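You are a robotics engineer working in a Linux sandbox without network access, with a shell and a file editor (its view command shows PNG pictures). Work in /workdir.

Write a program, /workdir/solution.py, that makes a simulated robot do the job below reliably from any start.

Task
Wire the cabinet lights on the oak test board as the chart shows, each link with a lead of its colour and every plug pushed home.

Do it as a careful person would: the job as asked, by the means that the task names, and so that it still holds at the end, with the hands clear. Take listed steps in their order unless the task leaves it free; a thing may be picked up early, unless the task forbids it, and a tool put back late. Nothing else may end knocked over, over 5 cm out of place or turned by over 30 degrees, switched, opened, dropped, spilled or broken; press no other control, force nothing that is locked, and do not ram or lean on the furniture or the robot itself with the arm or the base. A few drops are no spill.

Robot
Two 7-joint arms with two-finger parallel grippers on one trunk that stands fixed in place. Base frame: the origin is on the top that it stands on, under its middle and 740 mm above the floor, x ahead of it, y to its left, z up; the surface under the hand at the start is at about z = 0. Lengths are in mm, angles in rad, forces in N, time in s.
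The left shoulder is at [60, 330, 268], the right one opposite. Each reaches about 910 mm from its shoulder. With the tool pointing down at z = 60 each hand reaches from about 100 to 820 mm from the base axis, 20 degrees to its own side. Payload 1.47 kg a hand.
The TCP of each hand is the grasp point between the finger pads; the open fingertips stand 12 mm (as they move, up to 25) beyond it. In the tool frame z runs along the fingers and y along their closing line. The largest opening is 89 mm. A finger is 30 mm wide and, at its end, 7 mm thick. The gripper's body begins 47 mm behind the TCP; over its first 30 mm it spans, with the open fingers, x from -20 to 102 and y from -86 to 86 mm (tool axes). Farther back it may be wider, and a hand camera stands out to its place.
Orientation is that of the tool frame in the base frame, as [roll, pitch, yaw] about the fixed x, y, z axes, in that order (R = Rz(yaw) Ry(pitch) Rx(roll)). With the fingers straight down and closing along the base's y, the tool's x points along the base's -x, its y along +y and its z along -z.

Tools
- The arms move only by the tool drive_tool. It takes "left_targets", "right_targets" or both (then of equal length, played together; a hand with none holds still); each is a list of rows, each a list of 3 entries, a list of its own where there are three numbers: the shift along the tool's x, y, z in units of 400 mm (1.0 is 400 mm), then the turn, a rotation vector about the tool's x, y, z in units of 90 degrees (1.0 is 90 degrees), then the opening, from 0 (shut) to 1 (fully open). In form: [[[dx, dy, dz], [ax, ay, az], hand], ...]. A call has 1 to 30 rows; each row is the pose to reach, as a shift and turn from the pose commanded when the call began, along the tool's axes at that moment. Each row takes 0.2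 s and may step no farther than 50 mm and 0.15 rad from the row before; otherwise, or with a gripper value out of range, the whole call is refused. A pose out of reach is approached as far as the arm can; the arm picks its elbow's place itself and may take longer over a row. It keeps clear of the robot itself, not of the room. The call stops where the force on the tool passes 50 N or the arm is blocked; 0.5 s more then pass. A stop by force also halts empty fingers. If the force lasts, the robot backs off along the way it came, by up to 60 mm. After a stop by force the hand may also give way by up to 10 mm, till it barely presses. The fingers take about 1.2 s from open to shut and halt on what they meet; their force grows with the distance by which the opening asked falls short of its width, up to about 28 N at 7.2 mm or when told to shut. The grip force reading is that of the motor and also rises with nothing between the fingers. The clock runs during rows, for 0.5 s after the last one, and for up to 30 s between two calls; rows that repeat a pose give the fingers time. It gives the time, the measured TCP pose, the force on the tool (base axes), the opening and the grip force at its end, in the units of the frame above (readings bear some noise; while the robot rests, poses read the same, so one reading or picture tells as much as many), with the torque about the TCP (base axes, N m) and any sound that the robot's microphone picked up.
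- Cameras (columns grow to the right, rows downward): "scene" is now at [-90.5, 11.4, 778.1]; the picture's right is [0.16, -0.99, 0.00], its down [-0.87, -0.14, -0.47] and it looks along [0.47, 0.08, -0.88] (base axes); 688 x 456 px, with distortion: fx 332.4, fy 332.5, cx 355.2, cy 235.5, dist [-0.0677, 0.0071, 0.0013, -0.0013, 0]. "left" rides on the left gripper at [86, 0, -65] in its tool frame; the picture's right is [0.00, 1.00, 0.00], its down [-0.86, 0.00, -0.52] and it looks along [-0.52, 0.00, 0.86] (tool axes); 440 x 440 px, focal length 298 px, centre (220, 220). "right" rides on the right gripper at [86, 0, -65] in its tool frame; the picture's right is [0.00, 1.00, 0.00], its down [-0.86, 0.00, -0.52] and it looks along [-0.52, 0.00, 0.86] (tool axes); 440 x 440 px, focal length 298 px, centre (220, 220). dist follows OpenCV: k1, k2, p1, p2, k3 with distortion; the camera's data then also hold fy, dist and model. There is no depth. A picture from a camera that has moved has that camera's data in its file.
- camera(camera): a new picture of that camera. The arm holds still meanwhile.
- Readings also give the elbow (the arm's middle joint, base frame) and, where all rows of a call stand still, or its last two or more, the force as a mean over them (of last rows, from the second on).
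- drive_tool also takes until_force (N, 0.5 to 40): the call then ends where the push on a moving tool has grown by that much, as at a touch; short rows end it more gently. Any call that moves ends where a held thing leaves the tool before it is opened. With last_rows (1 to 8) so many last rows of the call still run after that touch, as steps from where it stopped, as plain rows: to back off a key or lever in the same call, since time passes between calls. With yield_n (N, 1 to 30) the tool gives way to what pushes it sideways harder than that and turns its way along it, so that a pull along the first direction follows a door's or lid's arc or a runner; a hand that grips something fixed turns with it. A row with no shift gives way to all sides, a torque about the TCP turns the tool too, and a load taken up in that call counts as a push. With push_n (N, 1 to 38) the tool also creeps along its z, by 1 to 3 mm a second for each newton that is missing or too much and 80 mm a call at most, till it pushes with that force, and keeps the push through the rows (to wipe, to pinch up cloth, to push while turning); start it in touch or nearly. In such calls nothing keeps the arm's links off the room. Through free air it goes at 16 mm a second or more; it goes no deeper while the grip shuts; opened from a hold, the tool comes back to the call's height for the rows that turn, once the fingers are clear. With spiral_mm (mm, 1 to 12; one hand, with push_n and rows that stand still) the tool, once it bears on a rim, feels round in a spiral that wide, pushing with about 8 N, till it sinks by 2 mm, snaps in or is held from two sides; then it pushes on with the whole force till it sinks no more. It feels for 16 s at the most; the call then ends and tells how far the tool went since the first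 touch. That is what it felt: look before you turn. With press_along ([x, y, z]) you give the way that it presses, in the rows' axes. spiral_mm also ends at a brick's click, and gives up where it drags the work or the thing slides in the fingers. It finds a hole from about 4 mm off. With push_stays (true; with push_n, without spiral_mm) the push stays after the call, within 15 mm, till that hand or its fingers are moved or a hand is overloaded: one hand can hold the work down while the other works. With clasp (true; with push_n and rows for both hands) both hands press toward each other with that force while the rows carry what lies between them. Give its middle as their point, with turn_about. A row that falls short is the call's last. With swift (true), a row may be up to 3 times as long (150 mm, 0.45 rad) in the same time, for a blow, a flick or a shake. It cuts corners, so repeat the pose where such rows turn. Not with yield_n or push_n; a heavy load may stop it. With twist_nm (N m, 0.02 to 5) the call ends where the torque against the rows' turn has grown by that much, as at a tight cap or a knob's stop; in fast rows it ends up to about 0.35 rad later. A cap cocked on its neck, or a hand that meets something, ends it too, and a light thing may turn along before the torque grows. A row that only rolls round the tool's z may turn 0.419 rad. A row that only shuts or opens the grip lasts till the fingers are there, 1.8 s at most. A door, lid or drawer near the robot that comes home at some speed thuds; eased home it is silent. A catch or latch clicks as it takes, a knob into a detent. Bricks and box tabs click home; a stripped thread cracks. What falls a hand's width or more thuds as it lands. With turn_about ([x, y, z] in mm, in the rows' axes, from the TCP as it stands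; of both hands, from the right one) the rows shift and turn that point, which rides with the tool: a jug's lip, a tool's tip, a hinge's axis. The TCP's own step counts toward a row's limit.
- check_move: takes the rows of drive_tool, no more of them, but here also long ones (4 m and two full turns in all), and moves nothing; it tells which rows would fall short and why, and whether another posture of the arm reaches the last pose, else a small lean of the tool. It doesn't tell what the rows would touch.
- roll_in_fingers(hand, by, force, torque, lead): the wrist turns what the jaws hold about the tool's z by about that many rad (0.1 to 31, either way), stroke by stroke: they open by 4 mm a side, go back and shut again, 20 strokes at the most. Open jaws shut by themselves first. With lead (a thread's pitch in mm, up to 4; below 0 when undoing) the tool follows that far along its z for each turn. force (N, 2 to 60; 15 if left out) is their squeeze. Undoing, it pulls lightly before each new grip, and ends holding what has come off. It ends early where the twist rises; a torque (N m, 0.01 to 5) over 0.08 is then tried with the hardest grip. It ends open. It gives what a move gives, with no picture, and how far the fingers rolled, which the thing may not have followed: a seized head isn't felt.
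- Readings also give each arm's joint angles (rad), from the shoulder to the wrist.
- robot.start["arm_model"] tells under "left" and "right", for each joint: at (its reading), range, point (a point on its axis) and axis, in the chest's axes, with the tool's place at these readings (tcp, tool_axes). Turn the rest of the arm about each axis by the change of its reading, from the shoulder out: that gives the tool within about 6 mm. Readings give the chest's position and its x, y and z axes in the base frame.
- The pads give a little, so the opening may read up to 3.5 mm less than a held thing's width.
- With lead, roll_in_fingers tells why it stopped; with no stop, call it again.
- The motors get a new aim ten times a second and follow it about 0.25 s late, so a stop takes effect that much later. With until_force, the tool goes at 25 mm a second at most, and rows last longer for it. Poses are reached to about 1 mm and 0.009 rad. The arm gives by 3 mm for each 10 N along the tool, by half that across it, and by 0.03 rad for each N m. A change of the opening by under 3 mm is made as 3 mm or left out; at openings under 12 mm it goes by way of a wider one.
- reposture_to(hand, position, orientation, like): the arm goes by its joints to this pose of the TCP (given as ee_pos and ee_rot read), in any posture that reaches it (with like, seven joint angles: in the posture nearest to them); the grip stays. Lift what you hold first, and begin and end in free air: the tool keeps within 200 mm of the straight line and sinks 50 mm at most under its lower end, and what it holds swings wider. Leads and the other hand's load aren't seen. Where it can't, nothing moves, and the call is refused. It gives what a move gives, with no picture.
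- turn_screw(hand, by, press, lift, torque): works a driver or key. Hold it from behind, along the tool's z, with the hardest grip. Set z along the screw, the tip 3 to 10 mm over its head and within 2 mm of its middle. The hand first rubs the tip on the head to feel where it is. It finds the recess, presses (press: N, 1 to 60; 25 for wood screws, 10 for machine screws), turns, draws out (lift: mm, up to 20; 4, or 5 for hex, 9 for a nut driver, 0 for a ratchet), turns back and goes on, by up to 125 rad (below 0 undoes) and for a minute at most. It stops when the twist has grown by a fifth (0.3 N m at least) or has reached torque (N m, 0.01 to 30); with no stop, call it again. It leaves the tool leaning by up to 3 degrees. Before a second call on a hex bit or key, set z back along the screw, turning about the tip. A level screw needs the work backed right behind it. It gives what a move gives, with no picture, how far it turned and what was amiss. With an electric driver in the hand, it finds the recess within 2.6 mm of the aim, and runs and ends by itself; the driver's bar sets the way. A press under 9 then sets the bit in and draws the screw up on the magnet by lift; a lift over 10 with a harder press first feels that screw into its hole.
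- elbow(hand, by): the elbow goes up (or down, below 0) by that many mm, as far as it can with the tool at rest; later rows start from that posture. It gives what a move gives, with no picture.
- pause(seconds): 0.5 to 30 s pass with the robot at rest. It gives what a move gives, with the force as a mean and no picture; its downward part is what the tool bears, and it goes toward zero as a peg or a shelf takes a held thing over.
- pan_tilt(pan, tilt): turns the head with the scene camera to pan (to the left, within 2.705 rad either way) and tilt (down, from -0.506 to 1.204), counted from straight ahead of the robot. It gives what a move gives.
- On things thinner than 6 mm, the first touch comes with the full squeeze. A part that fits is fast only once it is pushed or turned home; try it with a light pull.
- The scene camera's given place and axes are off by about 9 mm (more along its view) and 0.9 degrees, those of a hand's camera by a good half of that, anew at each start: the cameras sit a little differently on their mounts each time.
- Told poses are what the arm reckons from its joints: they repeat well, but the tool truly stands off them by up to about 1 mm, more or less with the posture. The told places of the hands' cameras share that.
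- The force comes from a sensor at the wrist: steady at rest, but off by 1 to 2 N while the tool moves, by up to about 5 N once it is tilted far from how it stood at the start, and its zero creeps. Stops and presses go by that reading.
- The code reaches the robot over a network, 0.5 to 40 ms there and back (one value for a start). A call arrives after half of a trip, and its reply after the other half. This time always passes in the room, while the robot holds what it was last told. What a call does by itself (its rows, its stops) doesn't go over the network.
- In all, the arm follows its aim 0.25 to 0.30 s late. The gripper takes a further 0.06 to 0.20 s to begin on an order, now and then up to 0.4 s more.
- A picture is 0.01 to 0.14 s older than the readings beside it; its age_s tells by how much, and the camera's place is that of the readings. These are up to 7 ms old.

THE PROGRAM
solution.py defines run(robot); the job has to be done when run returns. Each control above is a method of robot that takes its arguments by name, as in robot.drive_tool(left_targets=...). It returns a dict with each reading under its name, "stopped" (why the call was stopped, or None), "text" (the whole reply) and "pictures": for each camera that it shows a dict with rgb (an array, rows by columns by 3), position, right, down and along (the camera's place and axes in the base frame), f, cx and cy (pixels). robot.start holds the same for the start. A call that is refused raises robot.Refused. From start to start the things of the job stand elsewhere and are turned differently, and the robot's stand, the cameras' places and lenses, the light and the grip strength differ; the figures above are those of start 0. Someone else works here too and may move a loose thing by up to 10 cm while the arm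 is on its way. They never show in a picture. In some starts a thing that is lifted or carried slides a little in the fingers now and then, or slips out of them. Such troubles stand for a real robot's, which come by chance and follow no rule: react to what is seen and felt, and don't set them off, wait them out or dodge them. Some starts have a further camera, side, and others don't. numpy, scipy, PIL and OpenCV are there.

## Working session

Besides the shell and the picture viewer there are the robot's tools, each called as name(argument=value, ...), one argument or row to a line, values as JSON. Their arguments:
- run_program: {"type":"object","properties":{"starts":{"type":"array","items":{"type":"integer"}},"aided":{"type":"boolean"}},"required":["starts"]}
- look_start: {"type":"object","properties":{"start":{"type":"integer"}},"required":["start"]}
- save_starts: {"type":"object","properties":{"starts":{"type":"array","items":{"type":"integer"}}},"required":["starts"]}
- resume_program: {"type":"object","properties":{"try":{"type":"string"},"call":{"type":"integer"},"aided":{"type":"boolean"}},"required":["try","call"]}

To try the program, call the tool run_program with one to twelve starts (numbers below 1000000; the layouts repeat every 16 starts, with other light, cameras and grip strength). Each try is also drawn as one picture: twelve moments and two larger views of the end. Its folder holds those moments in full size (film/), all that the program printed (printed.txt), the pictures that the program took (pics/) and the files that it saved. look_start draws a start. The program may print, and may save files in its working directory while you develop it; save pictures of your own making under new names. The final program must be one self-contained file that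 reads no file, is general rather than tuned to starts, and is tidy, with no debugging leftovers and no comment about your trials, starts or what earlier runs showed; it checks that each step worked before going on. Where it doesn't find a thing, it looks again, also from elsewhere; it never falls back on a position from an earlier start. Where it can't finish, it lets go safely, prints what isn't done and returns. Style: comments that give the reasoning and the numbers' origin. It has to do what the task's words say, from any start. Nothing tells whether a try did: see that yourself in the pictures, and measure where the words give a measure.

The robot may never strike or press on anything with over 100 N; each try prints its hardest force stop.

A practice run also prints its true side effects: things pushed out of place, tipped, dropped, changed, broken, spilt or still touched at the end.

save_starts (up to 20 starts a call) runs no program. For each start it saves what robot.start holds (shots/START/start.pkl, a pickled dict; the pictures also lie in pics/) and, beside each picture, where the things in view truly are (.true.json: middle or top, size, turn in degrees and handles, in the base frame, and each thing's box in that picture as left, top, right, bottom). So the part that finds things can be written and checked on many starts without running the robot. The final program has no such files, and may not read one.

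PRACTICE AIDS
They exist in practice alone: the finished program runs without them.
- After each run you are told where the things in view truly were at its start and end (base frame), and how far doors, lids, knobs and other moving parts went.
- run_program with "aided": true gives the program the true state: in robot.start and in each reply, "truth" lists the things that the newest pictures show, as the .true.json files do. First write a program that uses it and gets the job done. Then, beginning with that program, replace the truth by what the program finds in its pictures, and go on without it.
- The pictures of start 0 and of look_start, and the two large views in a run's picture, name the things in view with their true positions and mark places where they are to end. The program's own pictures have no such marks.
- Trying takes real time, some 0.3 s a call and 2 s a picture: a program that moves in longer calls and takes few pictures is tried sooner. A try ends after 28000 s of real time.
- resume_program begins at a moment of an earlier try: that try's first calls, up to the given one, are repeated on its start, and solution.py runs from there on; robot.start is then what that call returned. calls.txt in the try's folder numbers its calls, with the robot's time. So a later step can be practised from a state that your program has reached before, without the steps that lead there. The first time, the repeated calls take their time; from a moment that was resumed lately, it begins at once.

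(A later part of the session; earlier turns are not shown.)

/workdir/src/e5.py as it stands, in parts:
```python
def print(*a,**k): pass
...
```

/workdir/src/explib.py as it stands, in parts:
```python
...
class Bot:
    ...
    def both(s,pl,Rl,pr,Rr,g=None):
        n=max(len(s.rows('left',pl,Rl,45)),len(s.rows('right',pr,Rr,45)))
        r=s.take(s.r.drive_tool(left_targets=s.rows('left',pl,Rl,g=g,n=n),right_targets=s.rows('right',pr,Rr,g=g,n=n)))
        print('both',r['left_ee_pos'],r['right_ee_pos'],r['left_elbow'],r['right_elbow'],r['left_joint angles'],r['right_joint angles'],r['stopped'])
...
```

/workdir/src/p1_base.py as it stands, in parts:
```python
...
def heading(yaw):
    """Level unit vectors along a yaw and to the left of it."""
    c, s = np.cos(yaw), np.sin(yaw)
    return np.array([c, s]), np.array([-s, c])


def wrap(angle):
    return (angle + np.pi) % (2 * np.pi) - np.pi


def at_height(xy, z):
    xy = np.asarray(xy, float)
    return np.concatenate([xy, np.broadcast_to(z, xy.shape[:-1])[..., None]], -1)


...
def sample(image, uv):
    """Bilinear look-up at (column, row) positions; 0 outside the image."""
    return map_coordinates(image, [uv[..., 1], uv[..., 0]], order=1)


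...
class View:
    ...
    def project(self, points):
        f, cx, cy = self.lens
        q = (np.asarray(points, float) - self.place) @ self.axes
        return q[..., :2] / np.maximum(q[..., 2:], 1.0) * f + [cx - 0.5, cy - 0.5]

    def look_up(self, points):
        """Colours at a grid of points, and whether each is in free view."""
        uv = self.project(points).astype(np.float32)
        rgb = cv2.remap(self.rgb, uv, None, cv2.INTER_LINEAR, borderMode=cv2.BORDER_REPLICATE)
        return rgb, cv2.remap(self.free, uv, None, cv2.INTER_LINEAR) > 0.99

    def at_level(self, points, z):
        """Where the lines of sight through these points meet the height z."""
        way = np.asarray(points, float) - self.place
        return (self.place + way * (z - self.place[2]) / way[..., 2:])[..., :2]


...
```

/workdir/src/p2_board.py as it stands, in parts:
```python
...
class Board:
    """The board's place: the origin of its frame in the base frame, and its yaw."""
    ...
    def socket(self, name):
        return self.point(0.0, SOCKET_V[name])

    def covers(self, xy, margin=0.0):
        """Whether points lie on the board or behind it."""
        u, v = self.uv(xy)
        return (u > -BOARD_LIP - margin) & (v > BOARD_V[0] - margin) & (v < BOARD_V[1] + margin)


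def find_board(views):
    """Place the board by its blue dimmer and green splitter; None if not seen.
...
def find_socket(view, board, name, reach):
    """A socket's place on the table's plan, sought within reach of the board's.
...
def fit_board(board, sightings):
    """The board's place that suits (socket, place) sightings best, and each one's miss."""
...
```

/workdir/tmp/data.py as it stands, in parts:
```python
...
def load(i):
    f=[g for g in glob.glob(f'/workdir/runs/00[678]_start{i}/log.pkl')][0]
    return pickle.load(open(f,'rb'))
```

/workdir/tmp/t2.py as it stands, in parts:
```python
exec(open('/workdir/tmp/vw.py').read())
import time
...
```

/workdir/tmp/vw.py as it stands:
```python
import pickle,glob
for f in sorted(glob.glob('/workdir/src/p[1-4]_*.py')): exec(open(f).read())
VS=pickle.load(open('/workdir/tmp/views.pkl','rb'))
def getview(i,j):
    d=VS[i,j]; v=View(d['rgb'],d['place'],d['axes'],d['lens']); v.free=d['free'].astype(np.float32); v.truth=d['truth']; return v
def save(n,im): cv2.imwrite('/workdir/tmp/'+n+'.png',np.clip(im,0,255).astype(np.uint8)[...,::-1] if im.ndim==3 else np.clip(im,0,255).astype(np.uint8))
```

View /workdir/tmp/a.png

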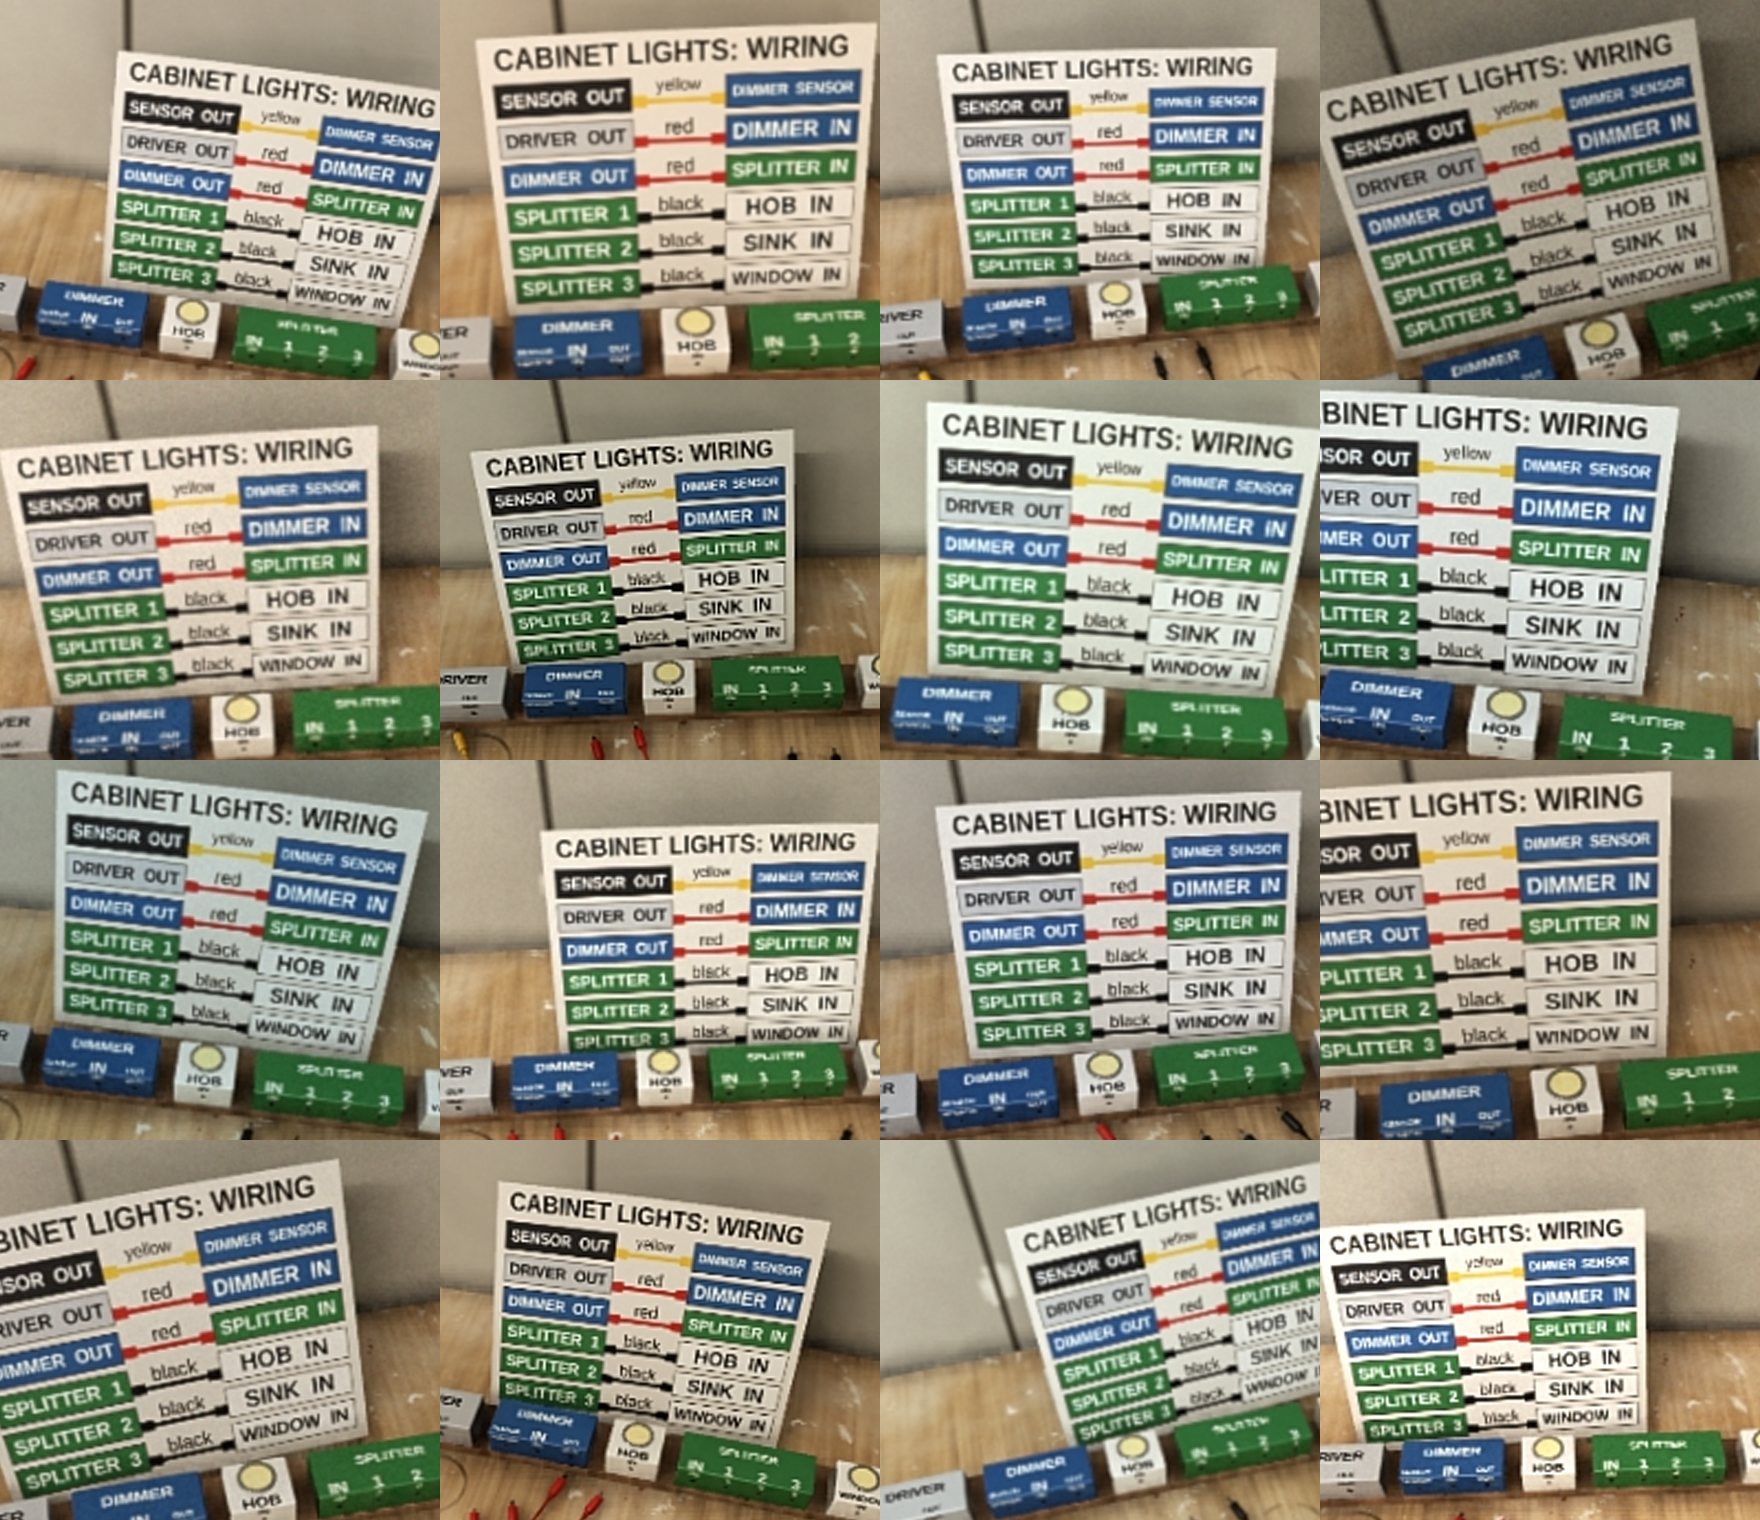

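```bash
cd /workdir && cat > tmp/v.py <<'E'
exec(open('/workdir/tmp/vw.py').read())
import sys
tiles=[]
X,Y=np.meshgrid(np.arange(560,80,-1.5),np.arange(570,-570,-1.5),indexing='ij')
for i in range(int(sys.argv[1]),int(sys.argv[1])+8):
    P=at_height(np.stack([X,Y],-1),4.)
    (a,fa),(b,fb)=[getview(i,j).look_up(P) for j in(7,8)]
    useA=(fa&(Y>0))|(fa&~fb)
    im=np.where(useA[...,None],a,np.where(fb[...,None],b,0)).copy()
    cv2.putText(im,str(i),(5,25),0,0.9,(255,255,255),2)
    tiles.append(im)
save('a',np.vstack([np.hstack(tiles[k*2:k*2+2]) for k in range(4)]))
E
python3 tmp/v.py 0; cp tmp/a.png tmp/b.png; python3 tmp/v.py 8
```

```text
(no output)
```

View /workdir/tmp/b.png

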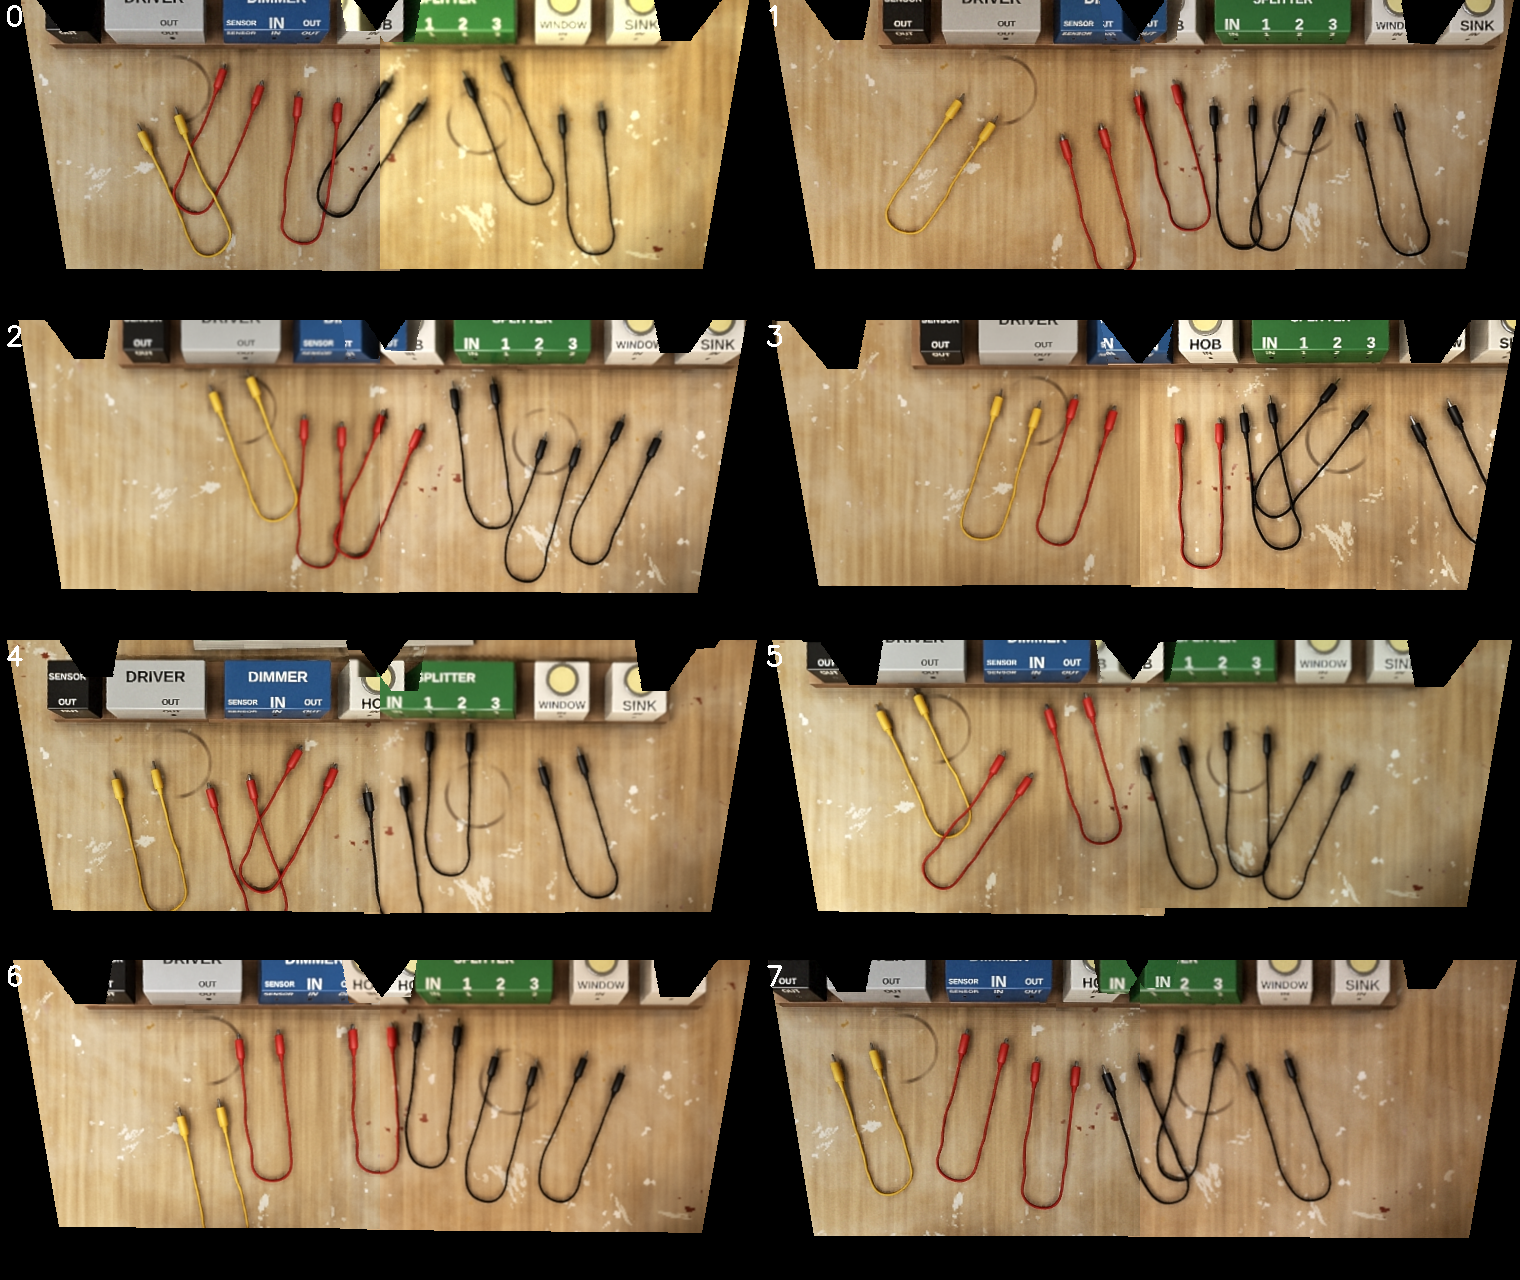

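View /workdir/tmp/a.png

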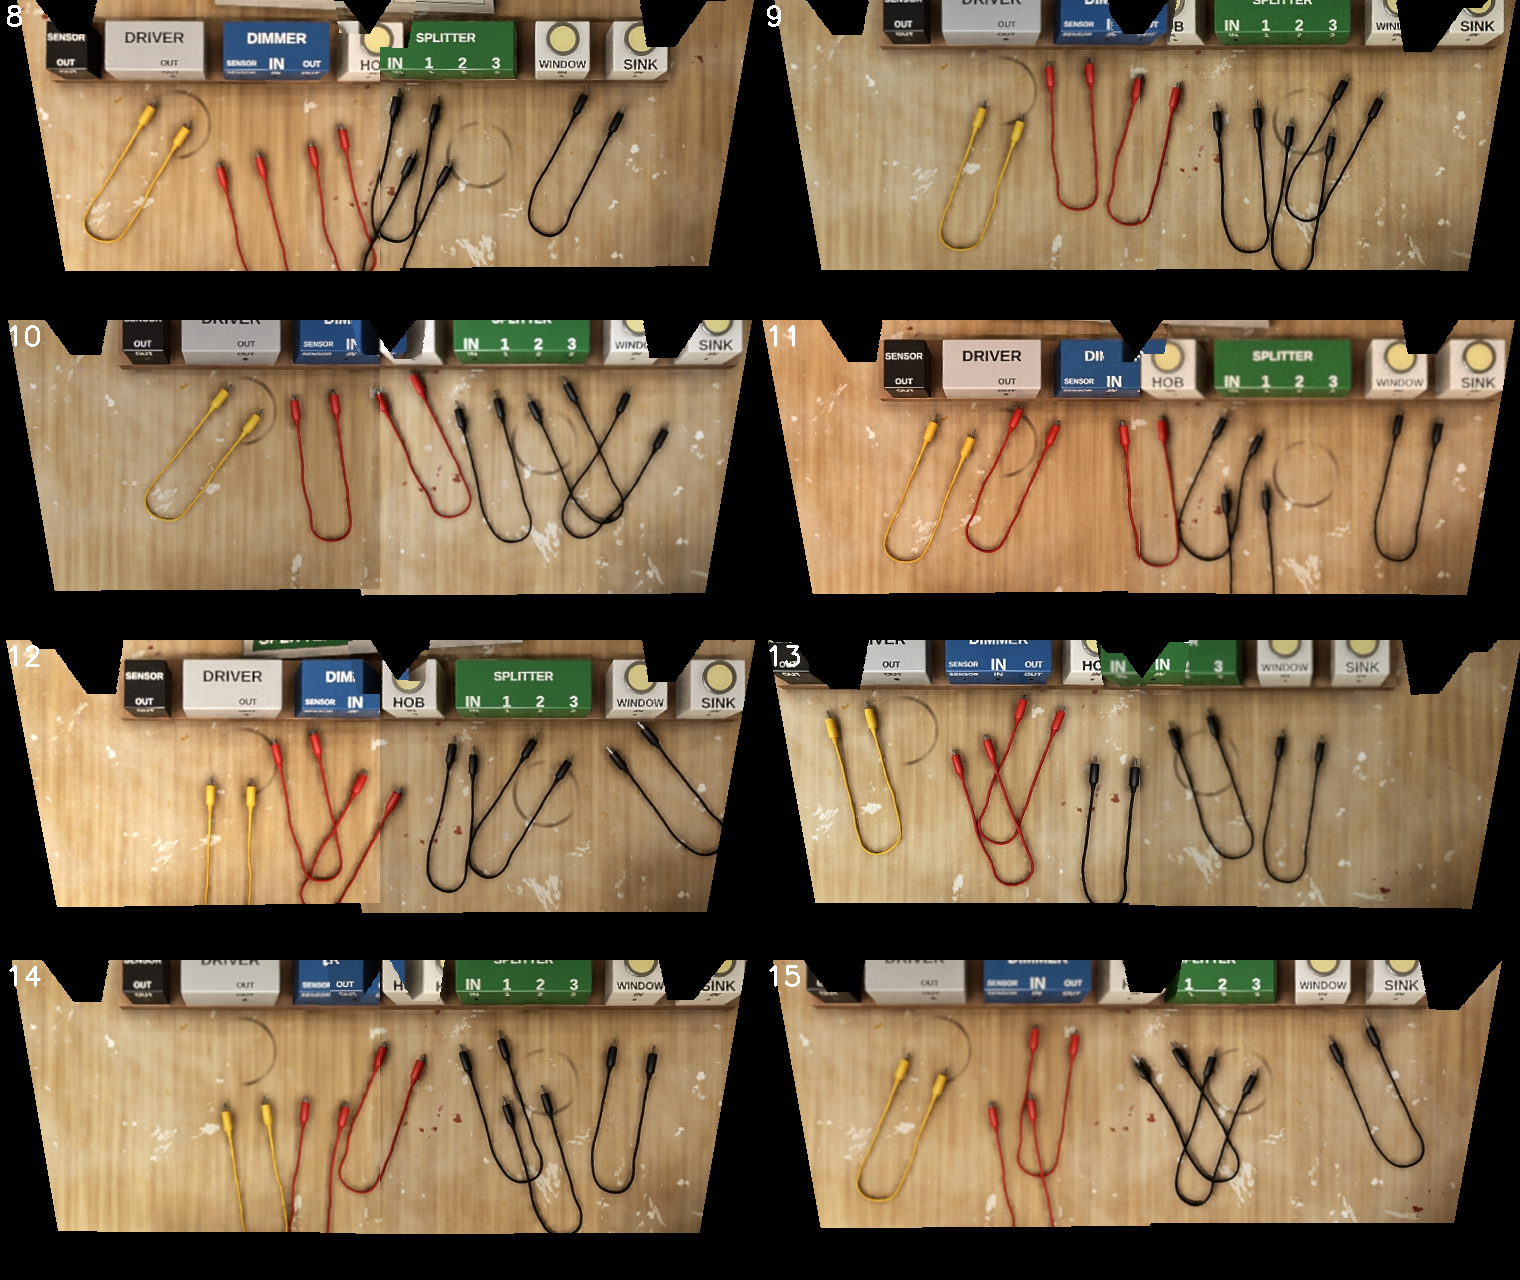

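```bash
cd /workdir && cat > tmp/t3.py <<'E'
exec(open('/workdir/tmp/vw.py').read())
B={}
for i in range(16):
    b=find_board([getview(i,7),getview(i,8)])
    for reach in (8,3):
        S=[(n,find_socket(getview(i,j),b,n,reach)) for j in range(9,15) for n in SOCKET_V if abs(b.socket(n)[1]-getview(i,j).place[1])<85]
        S=[s for s in S if s[1] is not None]
        if len(S)>3: b,miss=fit_board(b,S)
    B[i]=(b.origin,b.yaw); print(i,b.origin.round(1),round(np.degrees(b.yaw),2),len(S),np.median(miss).round(2))
pickle.dump(B,open('/workdir/tmp/boards.pkl','wb'))
# colour ratios on plugs
for i in range(16):
  out=''
  for j in (7,8):
    v=getview(i,j)
    bg=cv2.medianBlur(v.rgb.astype(np.uint8),51).astype(np.float32)
    q=v.rgb/(bg+1)
    for c in COLOURS:
        vals=[]
        for t in v.truth or []:
            if t['name']==c+' plug' and abs(t['centre'][1]-v.place[1])<250 and t['centre'][0]<B[i][0][0]-50:
                h,l=heading(np.radians(t['yaw']+90))
                P=at_height(np.array([np.array(t['centre'][:2])+a*h+b*l for a in(-10,-5,0,5) for b in(-3,0,3)]),6.5)
                vals+=list(np.stack([sample(q[...,k],v.project(P)) for k in range(3)],1))
        if vals: out+=' %s%d %s'%(c[0],j,np.median(vals,0).round(2))
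  print(i,out)
E
python3 tmp/t3.py
```

```text
0 [488.6  35.7] -0.15 15 0.5
1 [488.2 -64.5] -0.25 13 0.58
2 [487.8 -64.2] -0.09 13 0.5
3 [ 487.7 -114.1] -0.01 12 0.62
4 [438.7  35. ] -0.05 13 0.29
5 [489.4  35.9] -0.03 16 0.23
6 [488.  -13.9] -0.13 14 0.47
7 [488.9  85.5] -0.25 13 0.65
8 [438.   35.8] 0.09 13 0.56
9 [487.2 -64.6] -0.05 13 0.7
10 [488.1 -64.2] -0.19 13 0.32
11 [433.1 -64.6] -0.34 1 0.32
12 [439.  -64.9] -0.14 13 0.31
13 [488.   85.4] -0.33 10 0.78
14 [487.9 -64.3] -0.03 12 0.53
15 [489.1  35.6] -0.06 16 0.32
0 
1  y7 [1.21 1.19 0.59] r7 [1.03 0.37 0.44] r8 [0.9  0.25 0.28] b8 [0.17 0.19 0.21]
2  r7 [1.06 0.39 0.49] r8 [0.98 0.37 0.43] b8 [0.17 0.19 0.22]
3  y7 [1.25 1.23 0.56] r7 [1.04 0.32 0.38] r8 [1.03 0.4  0.47] b8 [0.17 0.19 0.24]
4  y7 [1.19 1.17 0.6 ] r7 [1.05 0.35 0.41] b7 [0.19 0.21 0.25] b8 [0.07 0.07 0.06]
5  r7 [1.06 0.34 0.41] b7 [0.21 0.23 0.29] b8 [0.21 0.25 0.31]
6  y7 [1.18 1.17 0.62] r7 [1.11 0.42 0.52] b8 [0.17 0.18 0.21]
7  y7 [1.15 1.09 0.47] r7 [1.09 0.35 0.42] b7 [0.18 0.2  0.26] b8 [0.16 0.17 0.21]
8  y7 [1.29 1.31 0.68] r7 [1.03 0.42 0.52] b8 [0.19 0.21 0.23]
9  y7 [1.22 1.21 0.58] r7 [1.08 0.32 0.39] r8 [0.98 0.32 0.37] b8 [0.19 0.2  0.24]
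10  y7 [1.28 1.3  0.6 ] r7 [1.17 0.44 0.57] b8 [0.13 0.13 0.16]
11  y7 [1.22 1.18 0.56] b8 [0.29 0.3  0.36]
12  y7 [1.15 1.23 0.69] r7 [1.   0.31 0.37] r8 [0.99 0.37 0.42] b8 [0.19 0.18 0.22]
13 
14  y7 [1.21 1.21 0.67] r7 [1.02 0.34 0.41] r8 [1.   0.34 0.4 ] b8 [0.19 0.21 0.28]
15  y7 [1.21 1.2  0.62] r7 [1.06 0.42 0.51] b7 [0.22 0.22 0.27] b8 [0.14 0.13 0.16]
```

```bash
cd /workdir && cat > src/p3_leads.py <<'E'


# ---------------------------------------------------------------------------
# Finding plugs and cords
# ---------------------------------------------------------------------------

def paint(view, board):
    """Give a view its tints: how much of each lead's colour every pixel holds.

    Each pixel is set against the bare wood around it, which takes out the
    light and the camera's cast. Against wood, red plastic keeps its red but
    loses 0.65 of its green, yellow has 0.6 less blue than green, and black
    keeps a fifth of all three; shadows keep more than half.
    """
    height, width = view.free.shape
    f, cx, cy = view.lens
    rows, columns = np.mgrid[:height, :width] + 0.5
    rays = np.stack([(columns - cx) / f, (rows - cy) / f, np.ones_like(rows)], -1) @ view.axes.T
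    rays[..., 2] = np.minimum(rays[..., 2], -0.05)
    on_table = (view.free > 0) & ~board.covers(view.at_level(view.place + rays, 0.0), 3.0)
    if on_table.sum() < 500:
        on_table = view.free > 0
    wood = np.where(on_table[..., None], view.rgb, np.median(view.rgb[on_table], 0))
    wood = cv2.resize(wood, None, fx=0.25, fy=0.25, interpolation=cv2.INTER_AREA).astype(np.uint8)
    window = int(60.0 * f / view.place[2] / 4) | 1       # 60 mm: over four plugs wide
    wood = cv2.resize(cv2.medianBlur(wood, window), (width, height)).astype(np.float32)
    r, g, b = np.moveaxis(cv2.GaussianBlur(view.rgb, (0, 0), 0.6) / (wood + 1), 2, 0)
    red, yellow = (r - g - 0.05) / 0.55, (g - b - 0.05) / 0.45
    black = (0.72 - np.maximum(r, g)) / 0.45 - np.maximum(red, 0) - np.maximum(yellow, 0)
    view.tints = {name: np.clip(tint, 0, 1) * view.free
                  for name, tint in (("red", red), ("yellow", yellow), ("black", black))}
    return view
E
cat >> tmp/vw.py <<'E'
BD={i:Board(*b) for i,b in pickle.load(open('/workdir/tmp/boards.pkl','rb')).items()}
def pv(i,j): return paint(getview(i,j),BD[i])
def tintimg(v):
    t=v.tints
    return 255*np.clip(t['red'][...,None]*[1,0,0]+t['yellow'][...,None]*[1,1,0]+t['black'][...,None]*[0,0.6,1],0,1)
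E
cat > tmp/v.py <<'E'
exec(open('/workdir/tmp/vw.py').read())
T=[]
for i,j in ((0,7),(0,8),(8,8),(11,8),(13,8),(15,7),(15,10),(10,9)):
    v=pv(i,j); T.append(np.hstack([v.rgb,tintimg(v)])[::-1,::-1])
save('a',np.vstack([np.hstack(T[k*2:k*2+2]) for k in range(4)]))
E
python3 tmp/v.py
```

```text
(no output)
```

View /workdir/tmp/a.png

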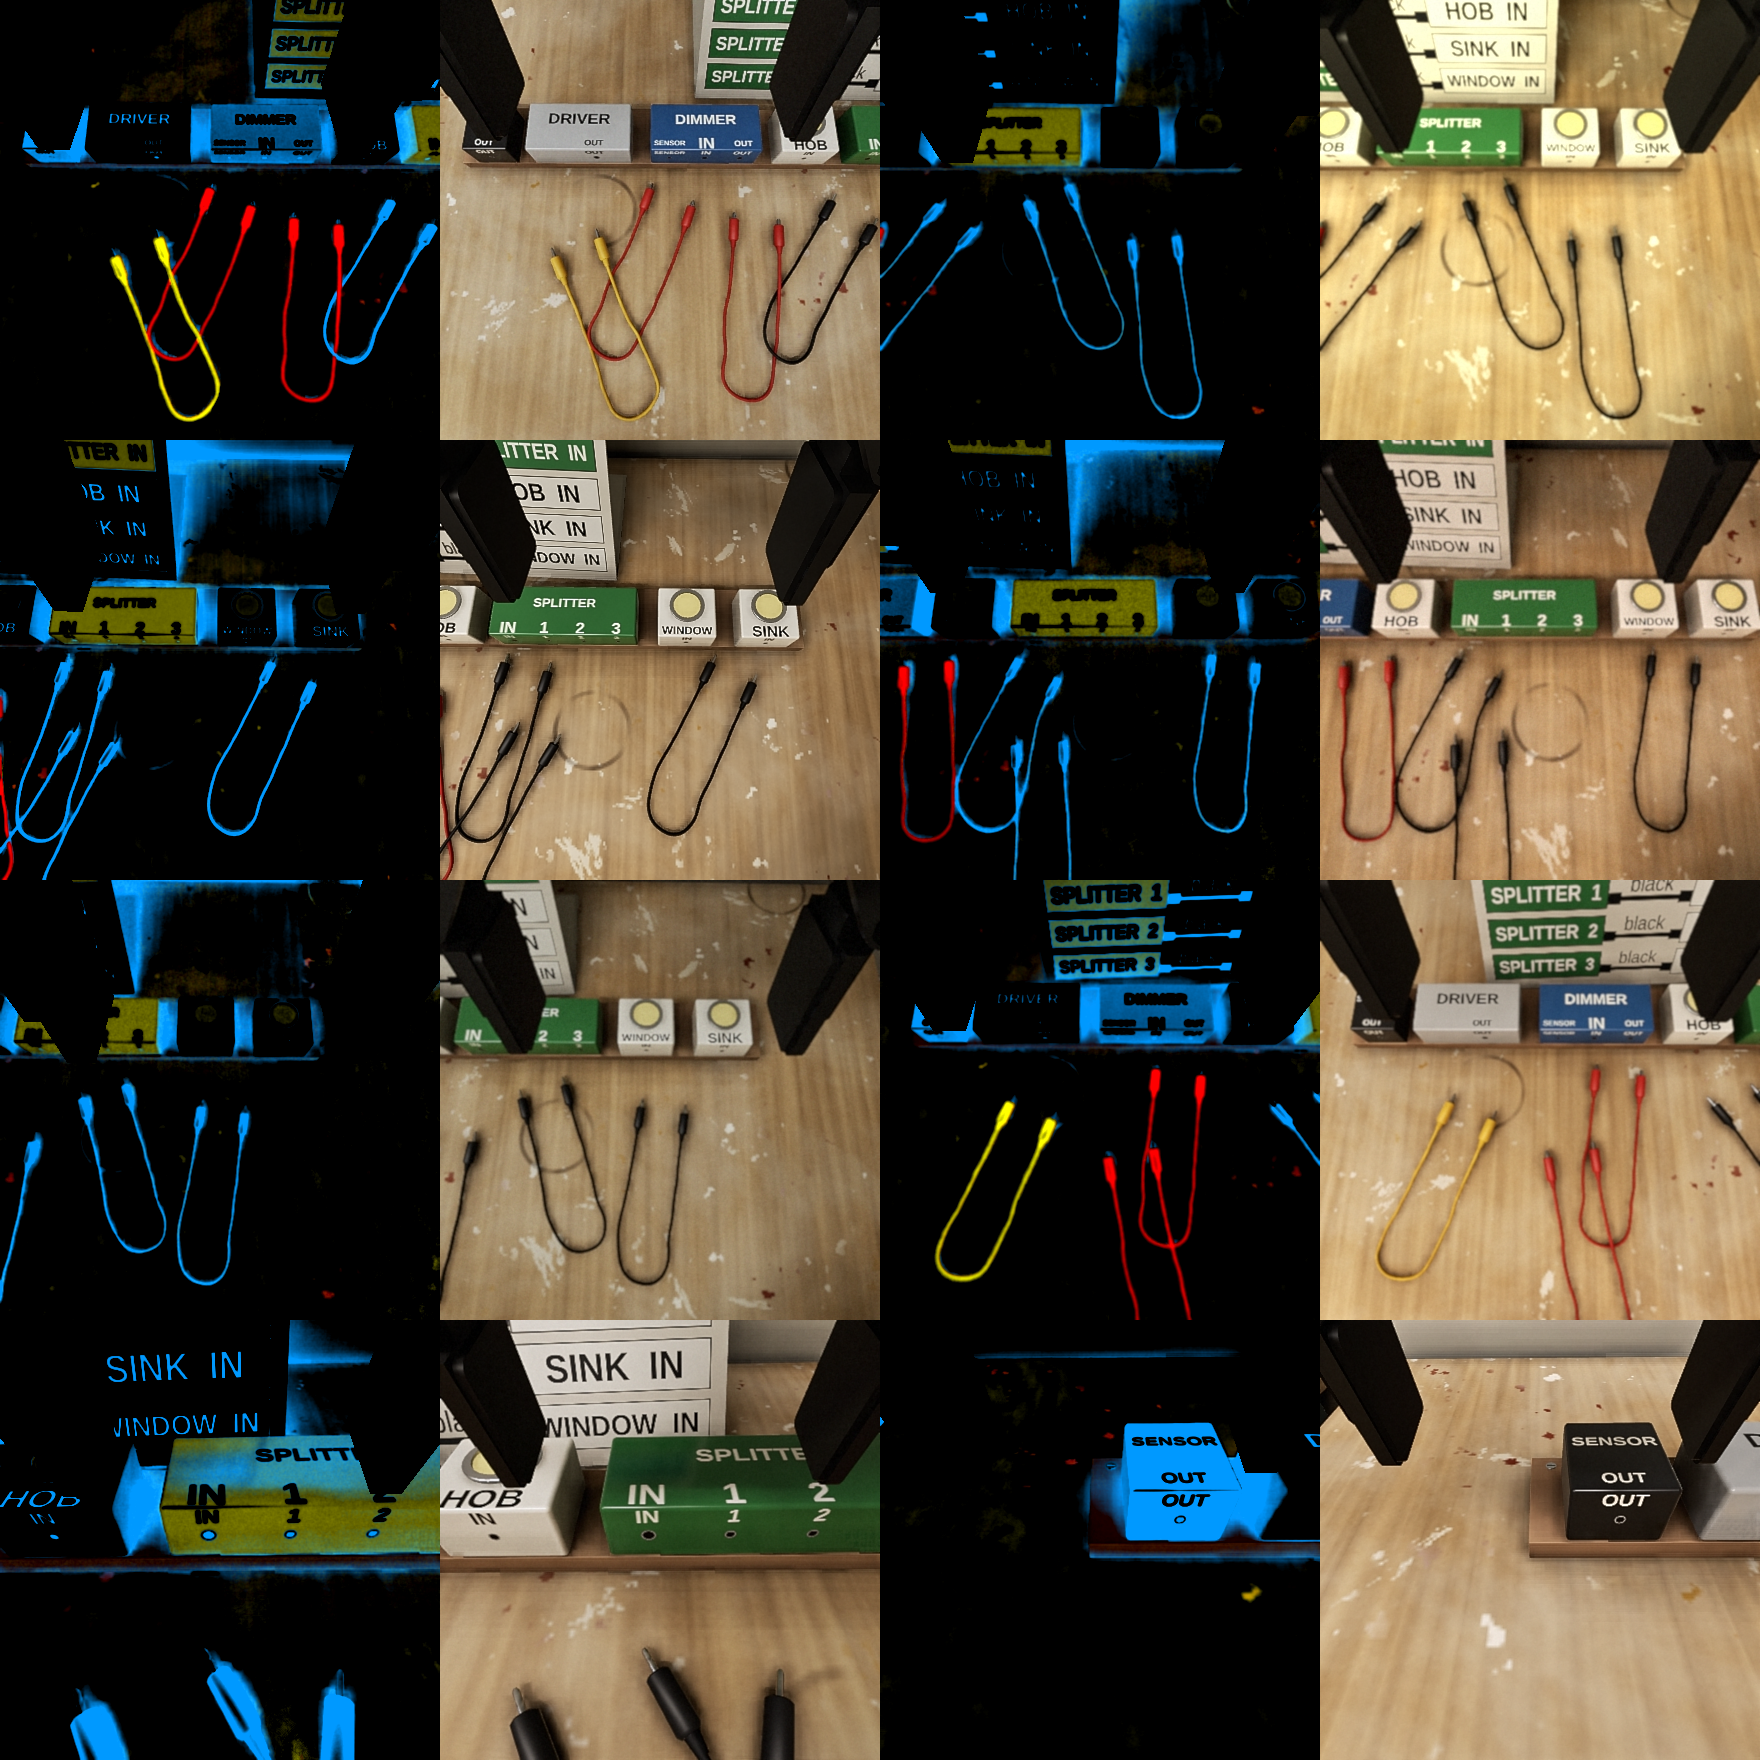

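```bash
cd /workdir && cat > src/p3_leads.py <<'E'


# ---------------------------------------------------------------------------
# Finding plugs and cords
# ---------------------------------------------------------------------------

def paint(view, board):
    """Give a view its tints: how much of each lead's colour every pixel holds.

    Each pixel is set against the bare wood around it, which takes out the
    light and the camera's cast. Against wood, red plastic keeps its red but
    loses 0.65 of its green, and yellow has 0.6 less blue than green. Black
    keeps a fifth of the light, or in its gleams at least loses the wood's
    warmth; shadows keep more than half of both.
    """
    height, width = view.free.shape
    f, cx, cy = view.lens
    rows, columns = np.mgrid[:height, :width] + 0.5
    rays = np.stack([(columns - cx) / f, (rows - cy) / f, np.ones_like(rows)], -1) @ view.axes.T
    rays[..., 2] = np.minimum(rays[..., 2], -0.05)
    on_table = (view.free > 0) & ~board.covers(view.at_level(view.place + rays, 0.0), 3.0)
    if on_table.sum() < 500:
        on_table = view.free > 0
    wood = np.where(on_table[..., None], view.rgb, np.median(view.rgb[on_table], 0))
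    wood = cv2.resize(wood, None, fx=0.25, fy=0.25, interpolation=cv2.INTER_AREA).astype(np.uint8)
    window = int(80.0 * f / view.place[2] / 4) | 1       # 80 mm: six plugs wide
    wood = cv2.resize(cv2.medianBlur(wood, window), (width, height)).astype(np.float32)
    rgb = cv2.GaussianBlur(view.rgb, (0, 0), 0.6)
    r, g, b = np.moveaxis(rgb / (wood + 1), 2, 0)
    warmth = (rgb[..., 0] - rgb[..., 2]) / np.maximum(wood[..., 0] - wood[..., 2], 25)
    red, yellow = (r - g - 0.05) / 0.55, (g - b - 0.05) / 0.45
    black = np.maximum((0.7 - np.maximum(r, g)) / 0.45,
                       np.minimum((0.6 - warmth) / 0.35, (0.9 - r) / 0.2))
    black = np.minimum(black, 1) - 2 * np.maximum(red, 0) - 2 * np.maximum(yellow, 0)
    view.tints = {name: np.clip(tint, 0, 1) * view.free
                  for name, tint in (("red", red), ("yellow", yellow), ("black", black))}
    return view


def patch(along, across):
    """Points in a plug's own frame, mirrored about its axis."""
    return np.array([(s, side * t) for s in along for t in across for side in (1, -1)], float)


# Where a plug seen from above shows its colour and where it doesn't, with weights.
PLUG_PATTERN = (
    (patch(np.arange(-12, 13, 3), (1.5, 4.0, 5.5)), 1.0),     # body
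    (patch(np.arange(-31, -15, 3), (0.7,)), 0.35),            # sleeve and cord
    (patch(np.arange(-12, 13, 3), (8.5, 10.5)), -0.5),        # beside the body
    (patch(np.arange(-28, -17, 3), (5.5, 7.0)), -0.2),        # beside the sleeve
    (patch((16.5, 18.5, 21), (4.0, 6.0)), -0.3),              # beside the pin
    (patch(np.arange(23, 39, 3), (0.7,)), -0.35),             # the pin's tip and beyond
)
PATTERN_POINTS = np.vstack([points for points, _ in PLUG_PATTERN])
PATTERN_WEIGHTS = np.concatenate([np.full(len(p), w / len(p)) for p, w in PLUG_PATTERN])
PATTERN_BODY = len(PLUG_PATTERN[0][0])


class Plug:
    """A plug lying on the table: its colour, middle and the yaw of its pin."""

    def __init__(self, colour, xy, yaw, score=0.0):
        self.colour, self.xy, self.yaw, self.score = colour, np.asarray(xy, float), wrap(yaw), score

    def point(self, along, across=0.0):
        ahead, left = heading(self.yaw)
        return self.xy + np.multiply.outer(along, ahead) + np.multiply.outer(across, left)


def plug_scores(view, colour, poses):
    """How well a plug at each (x, y, yaw) suits the picture: 1.35 at best."""
    c, s = np.cos(poses[:, 2:]), np.sin(poses[:, 2:])
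    along, across = PATTERN_POINTS.T
    xy = np.stack([poses[:, :1] + c * along - s * across, poses[:, 1:2] + s * along + c * across], -1)
    tint = sample(view.tints[colour], view.project(at_height(xy, BODY_RADIUS)))
    # A gap in the body tells more against a plug than a cord beside it does.
    gap = 1 - tint[:, :PATTERN_BODY].mean(1)
    return tint @ PATTERN_WEIGHTS - gap


def fit_plug(view, colour, xy, yaws):
    """The plug that suits the picture best within some 8 mm of a place."""
    steps = np.arange(-6.0, 6.1, 3)
    poses = np.array(list(itertools.product(xy[0] + steps, xy[1] + steps, yaws)))
    for shift, turn in ((1.5, 0.08), (0.7, 0.04), (0.3, 0.015), (0, 0)):
        scores = plug_scores(view, colour, poses)
        best = poses[scores.argmax()]
        poses = best + np.array(list(itertools.product((-2, -1, 0, 1, 2), repeat=3))) * [shift, shift, turn]
    return Plug(colour, best[:2], best[2], scores.max())


def find_plugs(view, board, colour):
    """All loose plugs of a colour that a picture shows whole."""
    x, y = np.meshgrid(np.arange(60.0, 640, 1.5), np.arange(-640.0, 640, 1.5), indexing="ij")
    grid = np.stack([x, y], -1)
    tint = sample(view.tints[colour], view.project(at_height(grid, BODY_RADIUS)))
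    # Only a plug's body fills a disc 10 mm wide; a cord fills half of it.
    disc = cv2.getStructuringElement(cv2.MORPH_ELLIPSE, (7, 7)).astype(np.float32)
    filled = cv2.GaussianBlur(cv2.filter2D(tint, -1, disc / disc.sum()), (0, 0), 2.5)
    peaks = (filled > 0.55) & (filled == maximum_filter(filled, 7)) & ~board.covers(grid, 4.0)
    plugs = [fit_plug(view, colour, xy, np.arange(-np.pi, np.pi, np.pi / 12)) for xy in grid[peaks]]
    outline = np.array([-30.0, -14, -14, 14, 14, 26]), np.array([0.0, 9, -9, 9, -9, 0])
    return [plug for plug in plugs if plug.score > 0.3
            and sample(view.free, view.project(at_height(plug.point(*outline), BODY_RADIUS))).min() > 0.9]


def distinct(plugs):
    """The best of each group of sightings that overlap, best first."""
    kept = []
    for plug in sorted(plugs, key=lambda p: -p.score):
        spine = plug.point(np.array([-10.0, 0, 10]))
        if all(np.linalg.norm(spine[:, None] - other.point(np.array([-10.0, 0, 10])), axis=2).min() > 8
               for other in kept):
            kept.append(plug)
    return kept
E
cat > tmp/t4.py <<'E'
exec(open('/workdir/tmp/vw.py').read())
import time
E=[]
for i in range(16):
    t=time.time()
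    V=[pv(i,j) for j in(7,8)]
    truth=pickle.load(open(f'/workdir/shots/{i}/start.pkl','rb'))
    T=[t_ for v in V for t_ in (v.truth or []) if 'plug' in t_['name']]
    s=''
    for c,n in zip(COLOURS,(2,4,6)):
        P=distinct([p for v in V for p in find_plugs(v,BD[i],c)])
        s+=' | '+' '.join('%.2f'%p.score for p in P[:n])+' / '+' '.join('%.2f'%p.score for p in P[n:n+2])
        for p in P[:n]:
            m=[t_ for t_ in T if t_['name']==c+' plug' and np.hypot(*(t_['centre'][:2]-p.xy))<15]
            if m:
                h,l=heading(np.radians(m[0]['yaw']+90)); d=p.xy-m[0]['centre'][:2]
                E.append((COLOURS.index(c),d@h+(0 if c=='red' else 2),d@l,np.degrees(wrap(p.yaw-np.radians(m[0]['yaw']+90)))))
    print(i,s,'t %.1f'%(time.time()-t))
E=np.array(E)
for k in range(3): e=E[E[:,0]==k,1:]; print(COLOURS[k],len(e),e.mean(0).round(1),e.std(0).round(1),np.abs(e).max(0).round(1))
E
python3 tmp/t4.py
```

```text
0  | 1.13 1.04 /  | 1.19 1.16 1.14 1.12 /  | 1.26 1.19 1.07 1.07 1.00 0.96 /  t 0.3
1  | 1.18 1.18 /  | 1.21 1.20 1.14 0.97 /  | 1.27 1.21 1.18 1.18 1.17 1.17 / 0.48 0.42 t 0.3
2  | 1.14 1.09 /  | 1.11 1.10 1.06 1.04 / 0.50 | 1.21 1.12 1.12 1.12 1.11 0.80 /  t 0.3
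3  | 1.20 1.17 /  | 1.18 1.16 1.00 0.99 /  | 1.26 1.24 1.24 1.21 1.18 1.17 / 0.66 0.32 t 0.3
4  | 1.08 1.02 /  | 1.17 1.14 1.12 1.03 /  | 1.20 1.08 1.07 1.02 0.81 0.77 /  t 0.2
5  | 1.07 0.97 /  | 1.13 1.12 1.12 1.08 /  | 1.24 1.10 1.05 1.05 1.04 0.98 / 0.52 0.34 t 0.2
6  | 1.07 0.95 /  | 1.24 1.16 1.11 1.05 /  | 1.14 1.08 1.06 1.06 1.03 0.99 /  t 0.2
7  | 1.08 1.05 /  | 1.17 1.14 1.12 1.11 /  | 1.25 1.24 1.21 1.12 1.11 1.10 / 0.44 t 0.3
8  | 1.16 1.16 /  | 1.10 1.06 1.04 0.93 /  | 1.27 1.16 1.14 1.11 1.06 1.03 / 0.63 0.41 t 0.3
9  | 1.18 1.16 /  | 1.19 1.18 1.17 1.15 /  | 1.27 1.24 1.24 1.22 1.18 1.16 / 0.85 0.60 t 0.2
10  | 1.22 1.22 /  | 1.24 1.23 1.18 0.92 /  | 1.23 1.17 1.14 1.14 1.14 1.04 / 0.67 t 0.3
11  | 1.19 1.17 /  | 1.23 1.21 1.20 1.13 /  | 1.09 1.08 1.05 1.00 0.97 0.94 / 0.46 t 0.2
12  | 1.13 1.10 /  | 1.18 1.16 1.15 1.11 /  | 1.21 1.21 1.20 1.19 1.14 0.91 / 0.59 0.51 t 0.2
13  | 1.11 1.08 /  | 1.17 1.15 1.14 1.06 /  | 1.27 1.21 1.12 1.11 1.09 1.09 /  t 0.2
14  | 1.13 1.09 /  | 1.14 1.13 1.11 1.00 /  | 1.28 1.22 1.20 1.18 1.18 1.16 /  t 0.2
15  | 1.10 1.08 /  | 1.09 1.07 0.93 0.90 /  | 1.20 1.18 1.17 1.15 1.12 1.12 / 0.51 0.46 t 0.3
yellow 28 [-1.3 -0.3  0.3] [1.6 1.  0.6] [3.8 1.9 1.4]
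red 56 [-1.2  0.  -0.1] [1.4 1.  0.7] [5.1 2.3 2.4]
black 56 [-0.4 -0.9  2.5] [ 1.4  1.1 22.9] [  5.3   2.7 172.4]
```

```bash
cd /workdir && cat > tmp/v.py <<'E'
exec(open('/workdir/tmp/vw.py').read())
T=[]
for i in range(16):
    V=[pv(i,j) for j in(7,8)]
    P=[]
    for v in V:
        for p in find_plugs(v,BD[i],'black'): p.v=v; P.append(p)
    for p in distinct(P):
        if 0.55<p.score<0.97:
            s,t=np.mgrid[50:-50:-0.4,35:-35:-0.4]
            G=at_height(p.point(s,t),6.5)
            a=p.v.look_up(G)[0]; b=sample(p.v.tints['black'],p.v.project(G))[...,None]*[255,255,255]
            im=np.hstack([a,b]).astype(np.float32).copy(); cv2.putText(im,'%d %.2f'%(i,p.score),(5,15),0,0.5,(0,255,255),1); T.append(im)
while len(T)%4: T.append(0*T[0])
save('a',np.vstack([np.hstack(T[k:k+4]) for k in range(0,len(T),4)]))
E
python3 tmp/v.py
```

```text
(no output)
```

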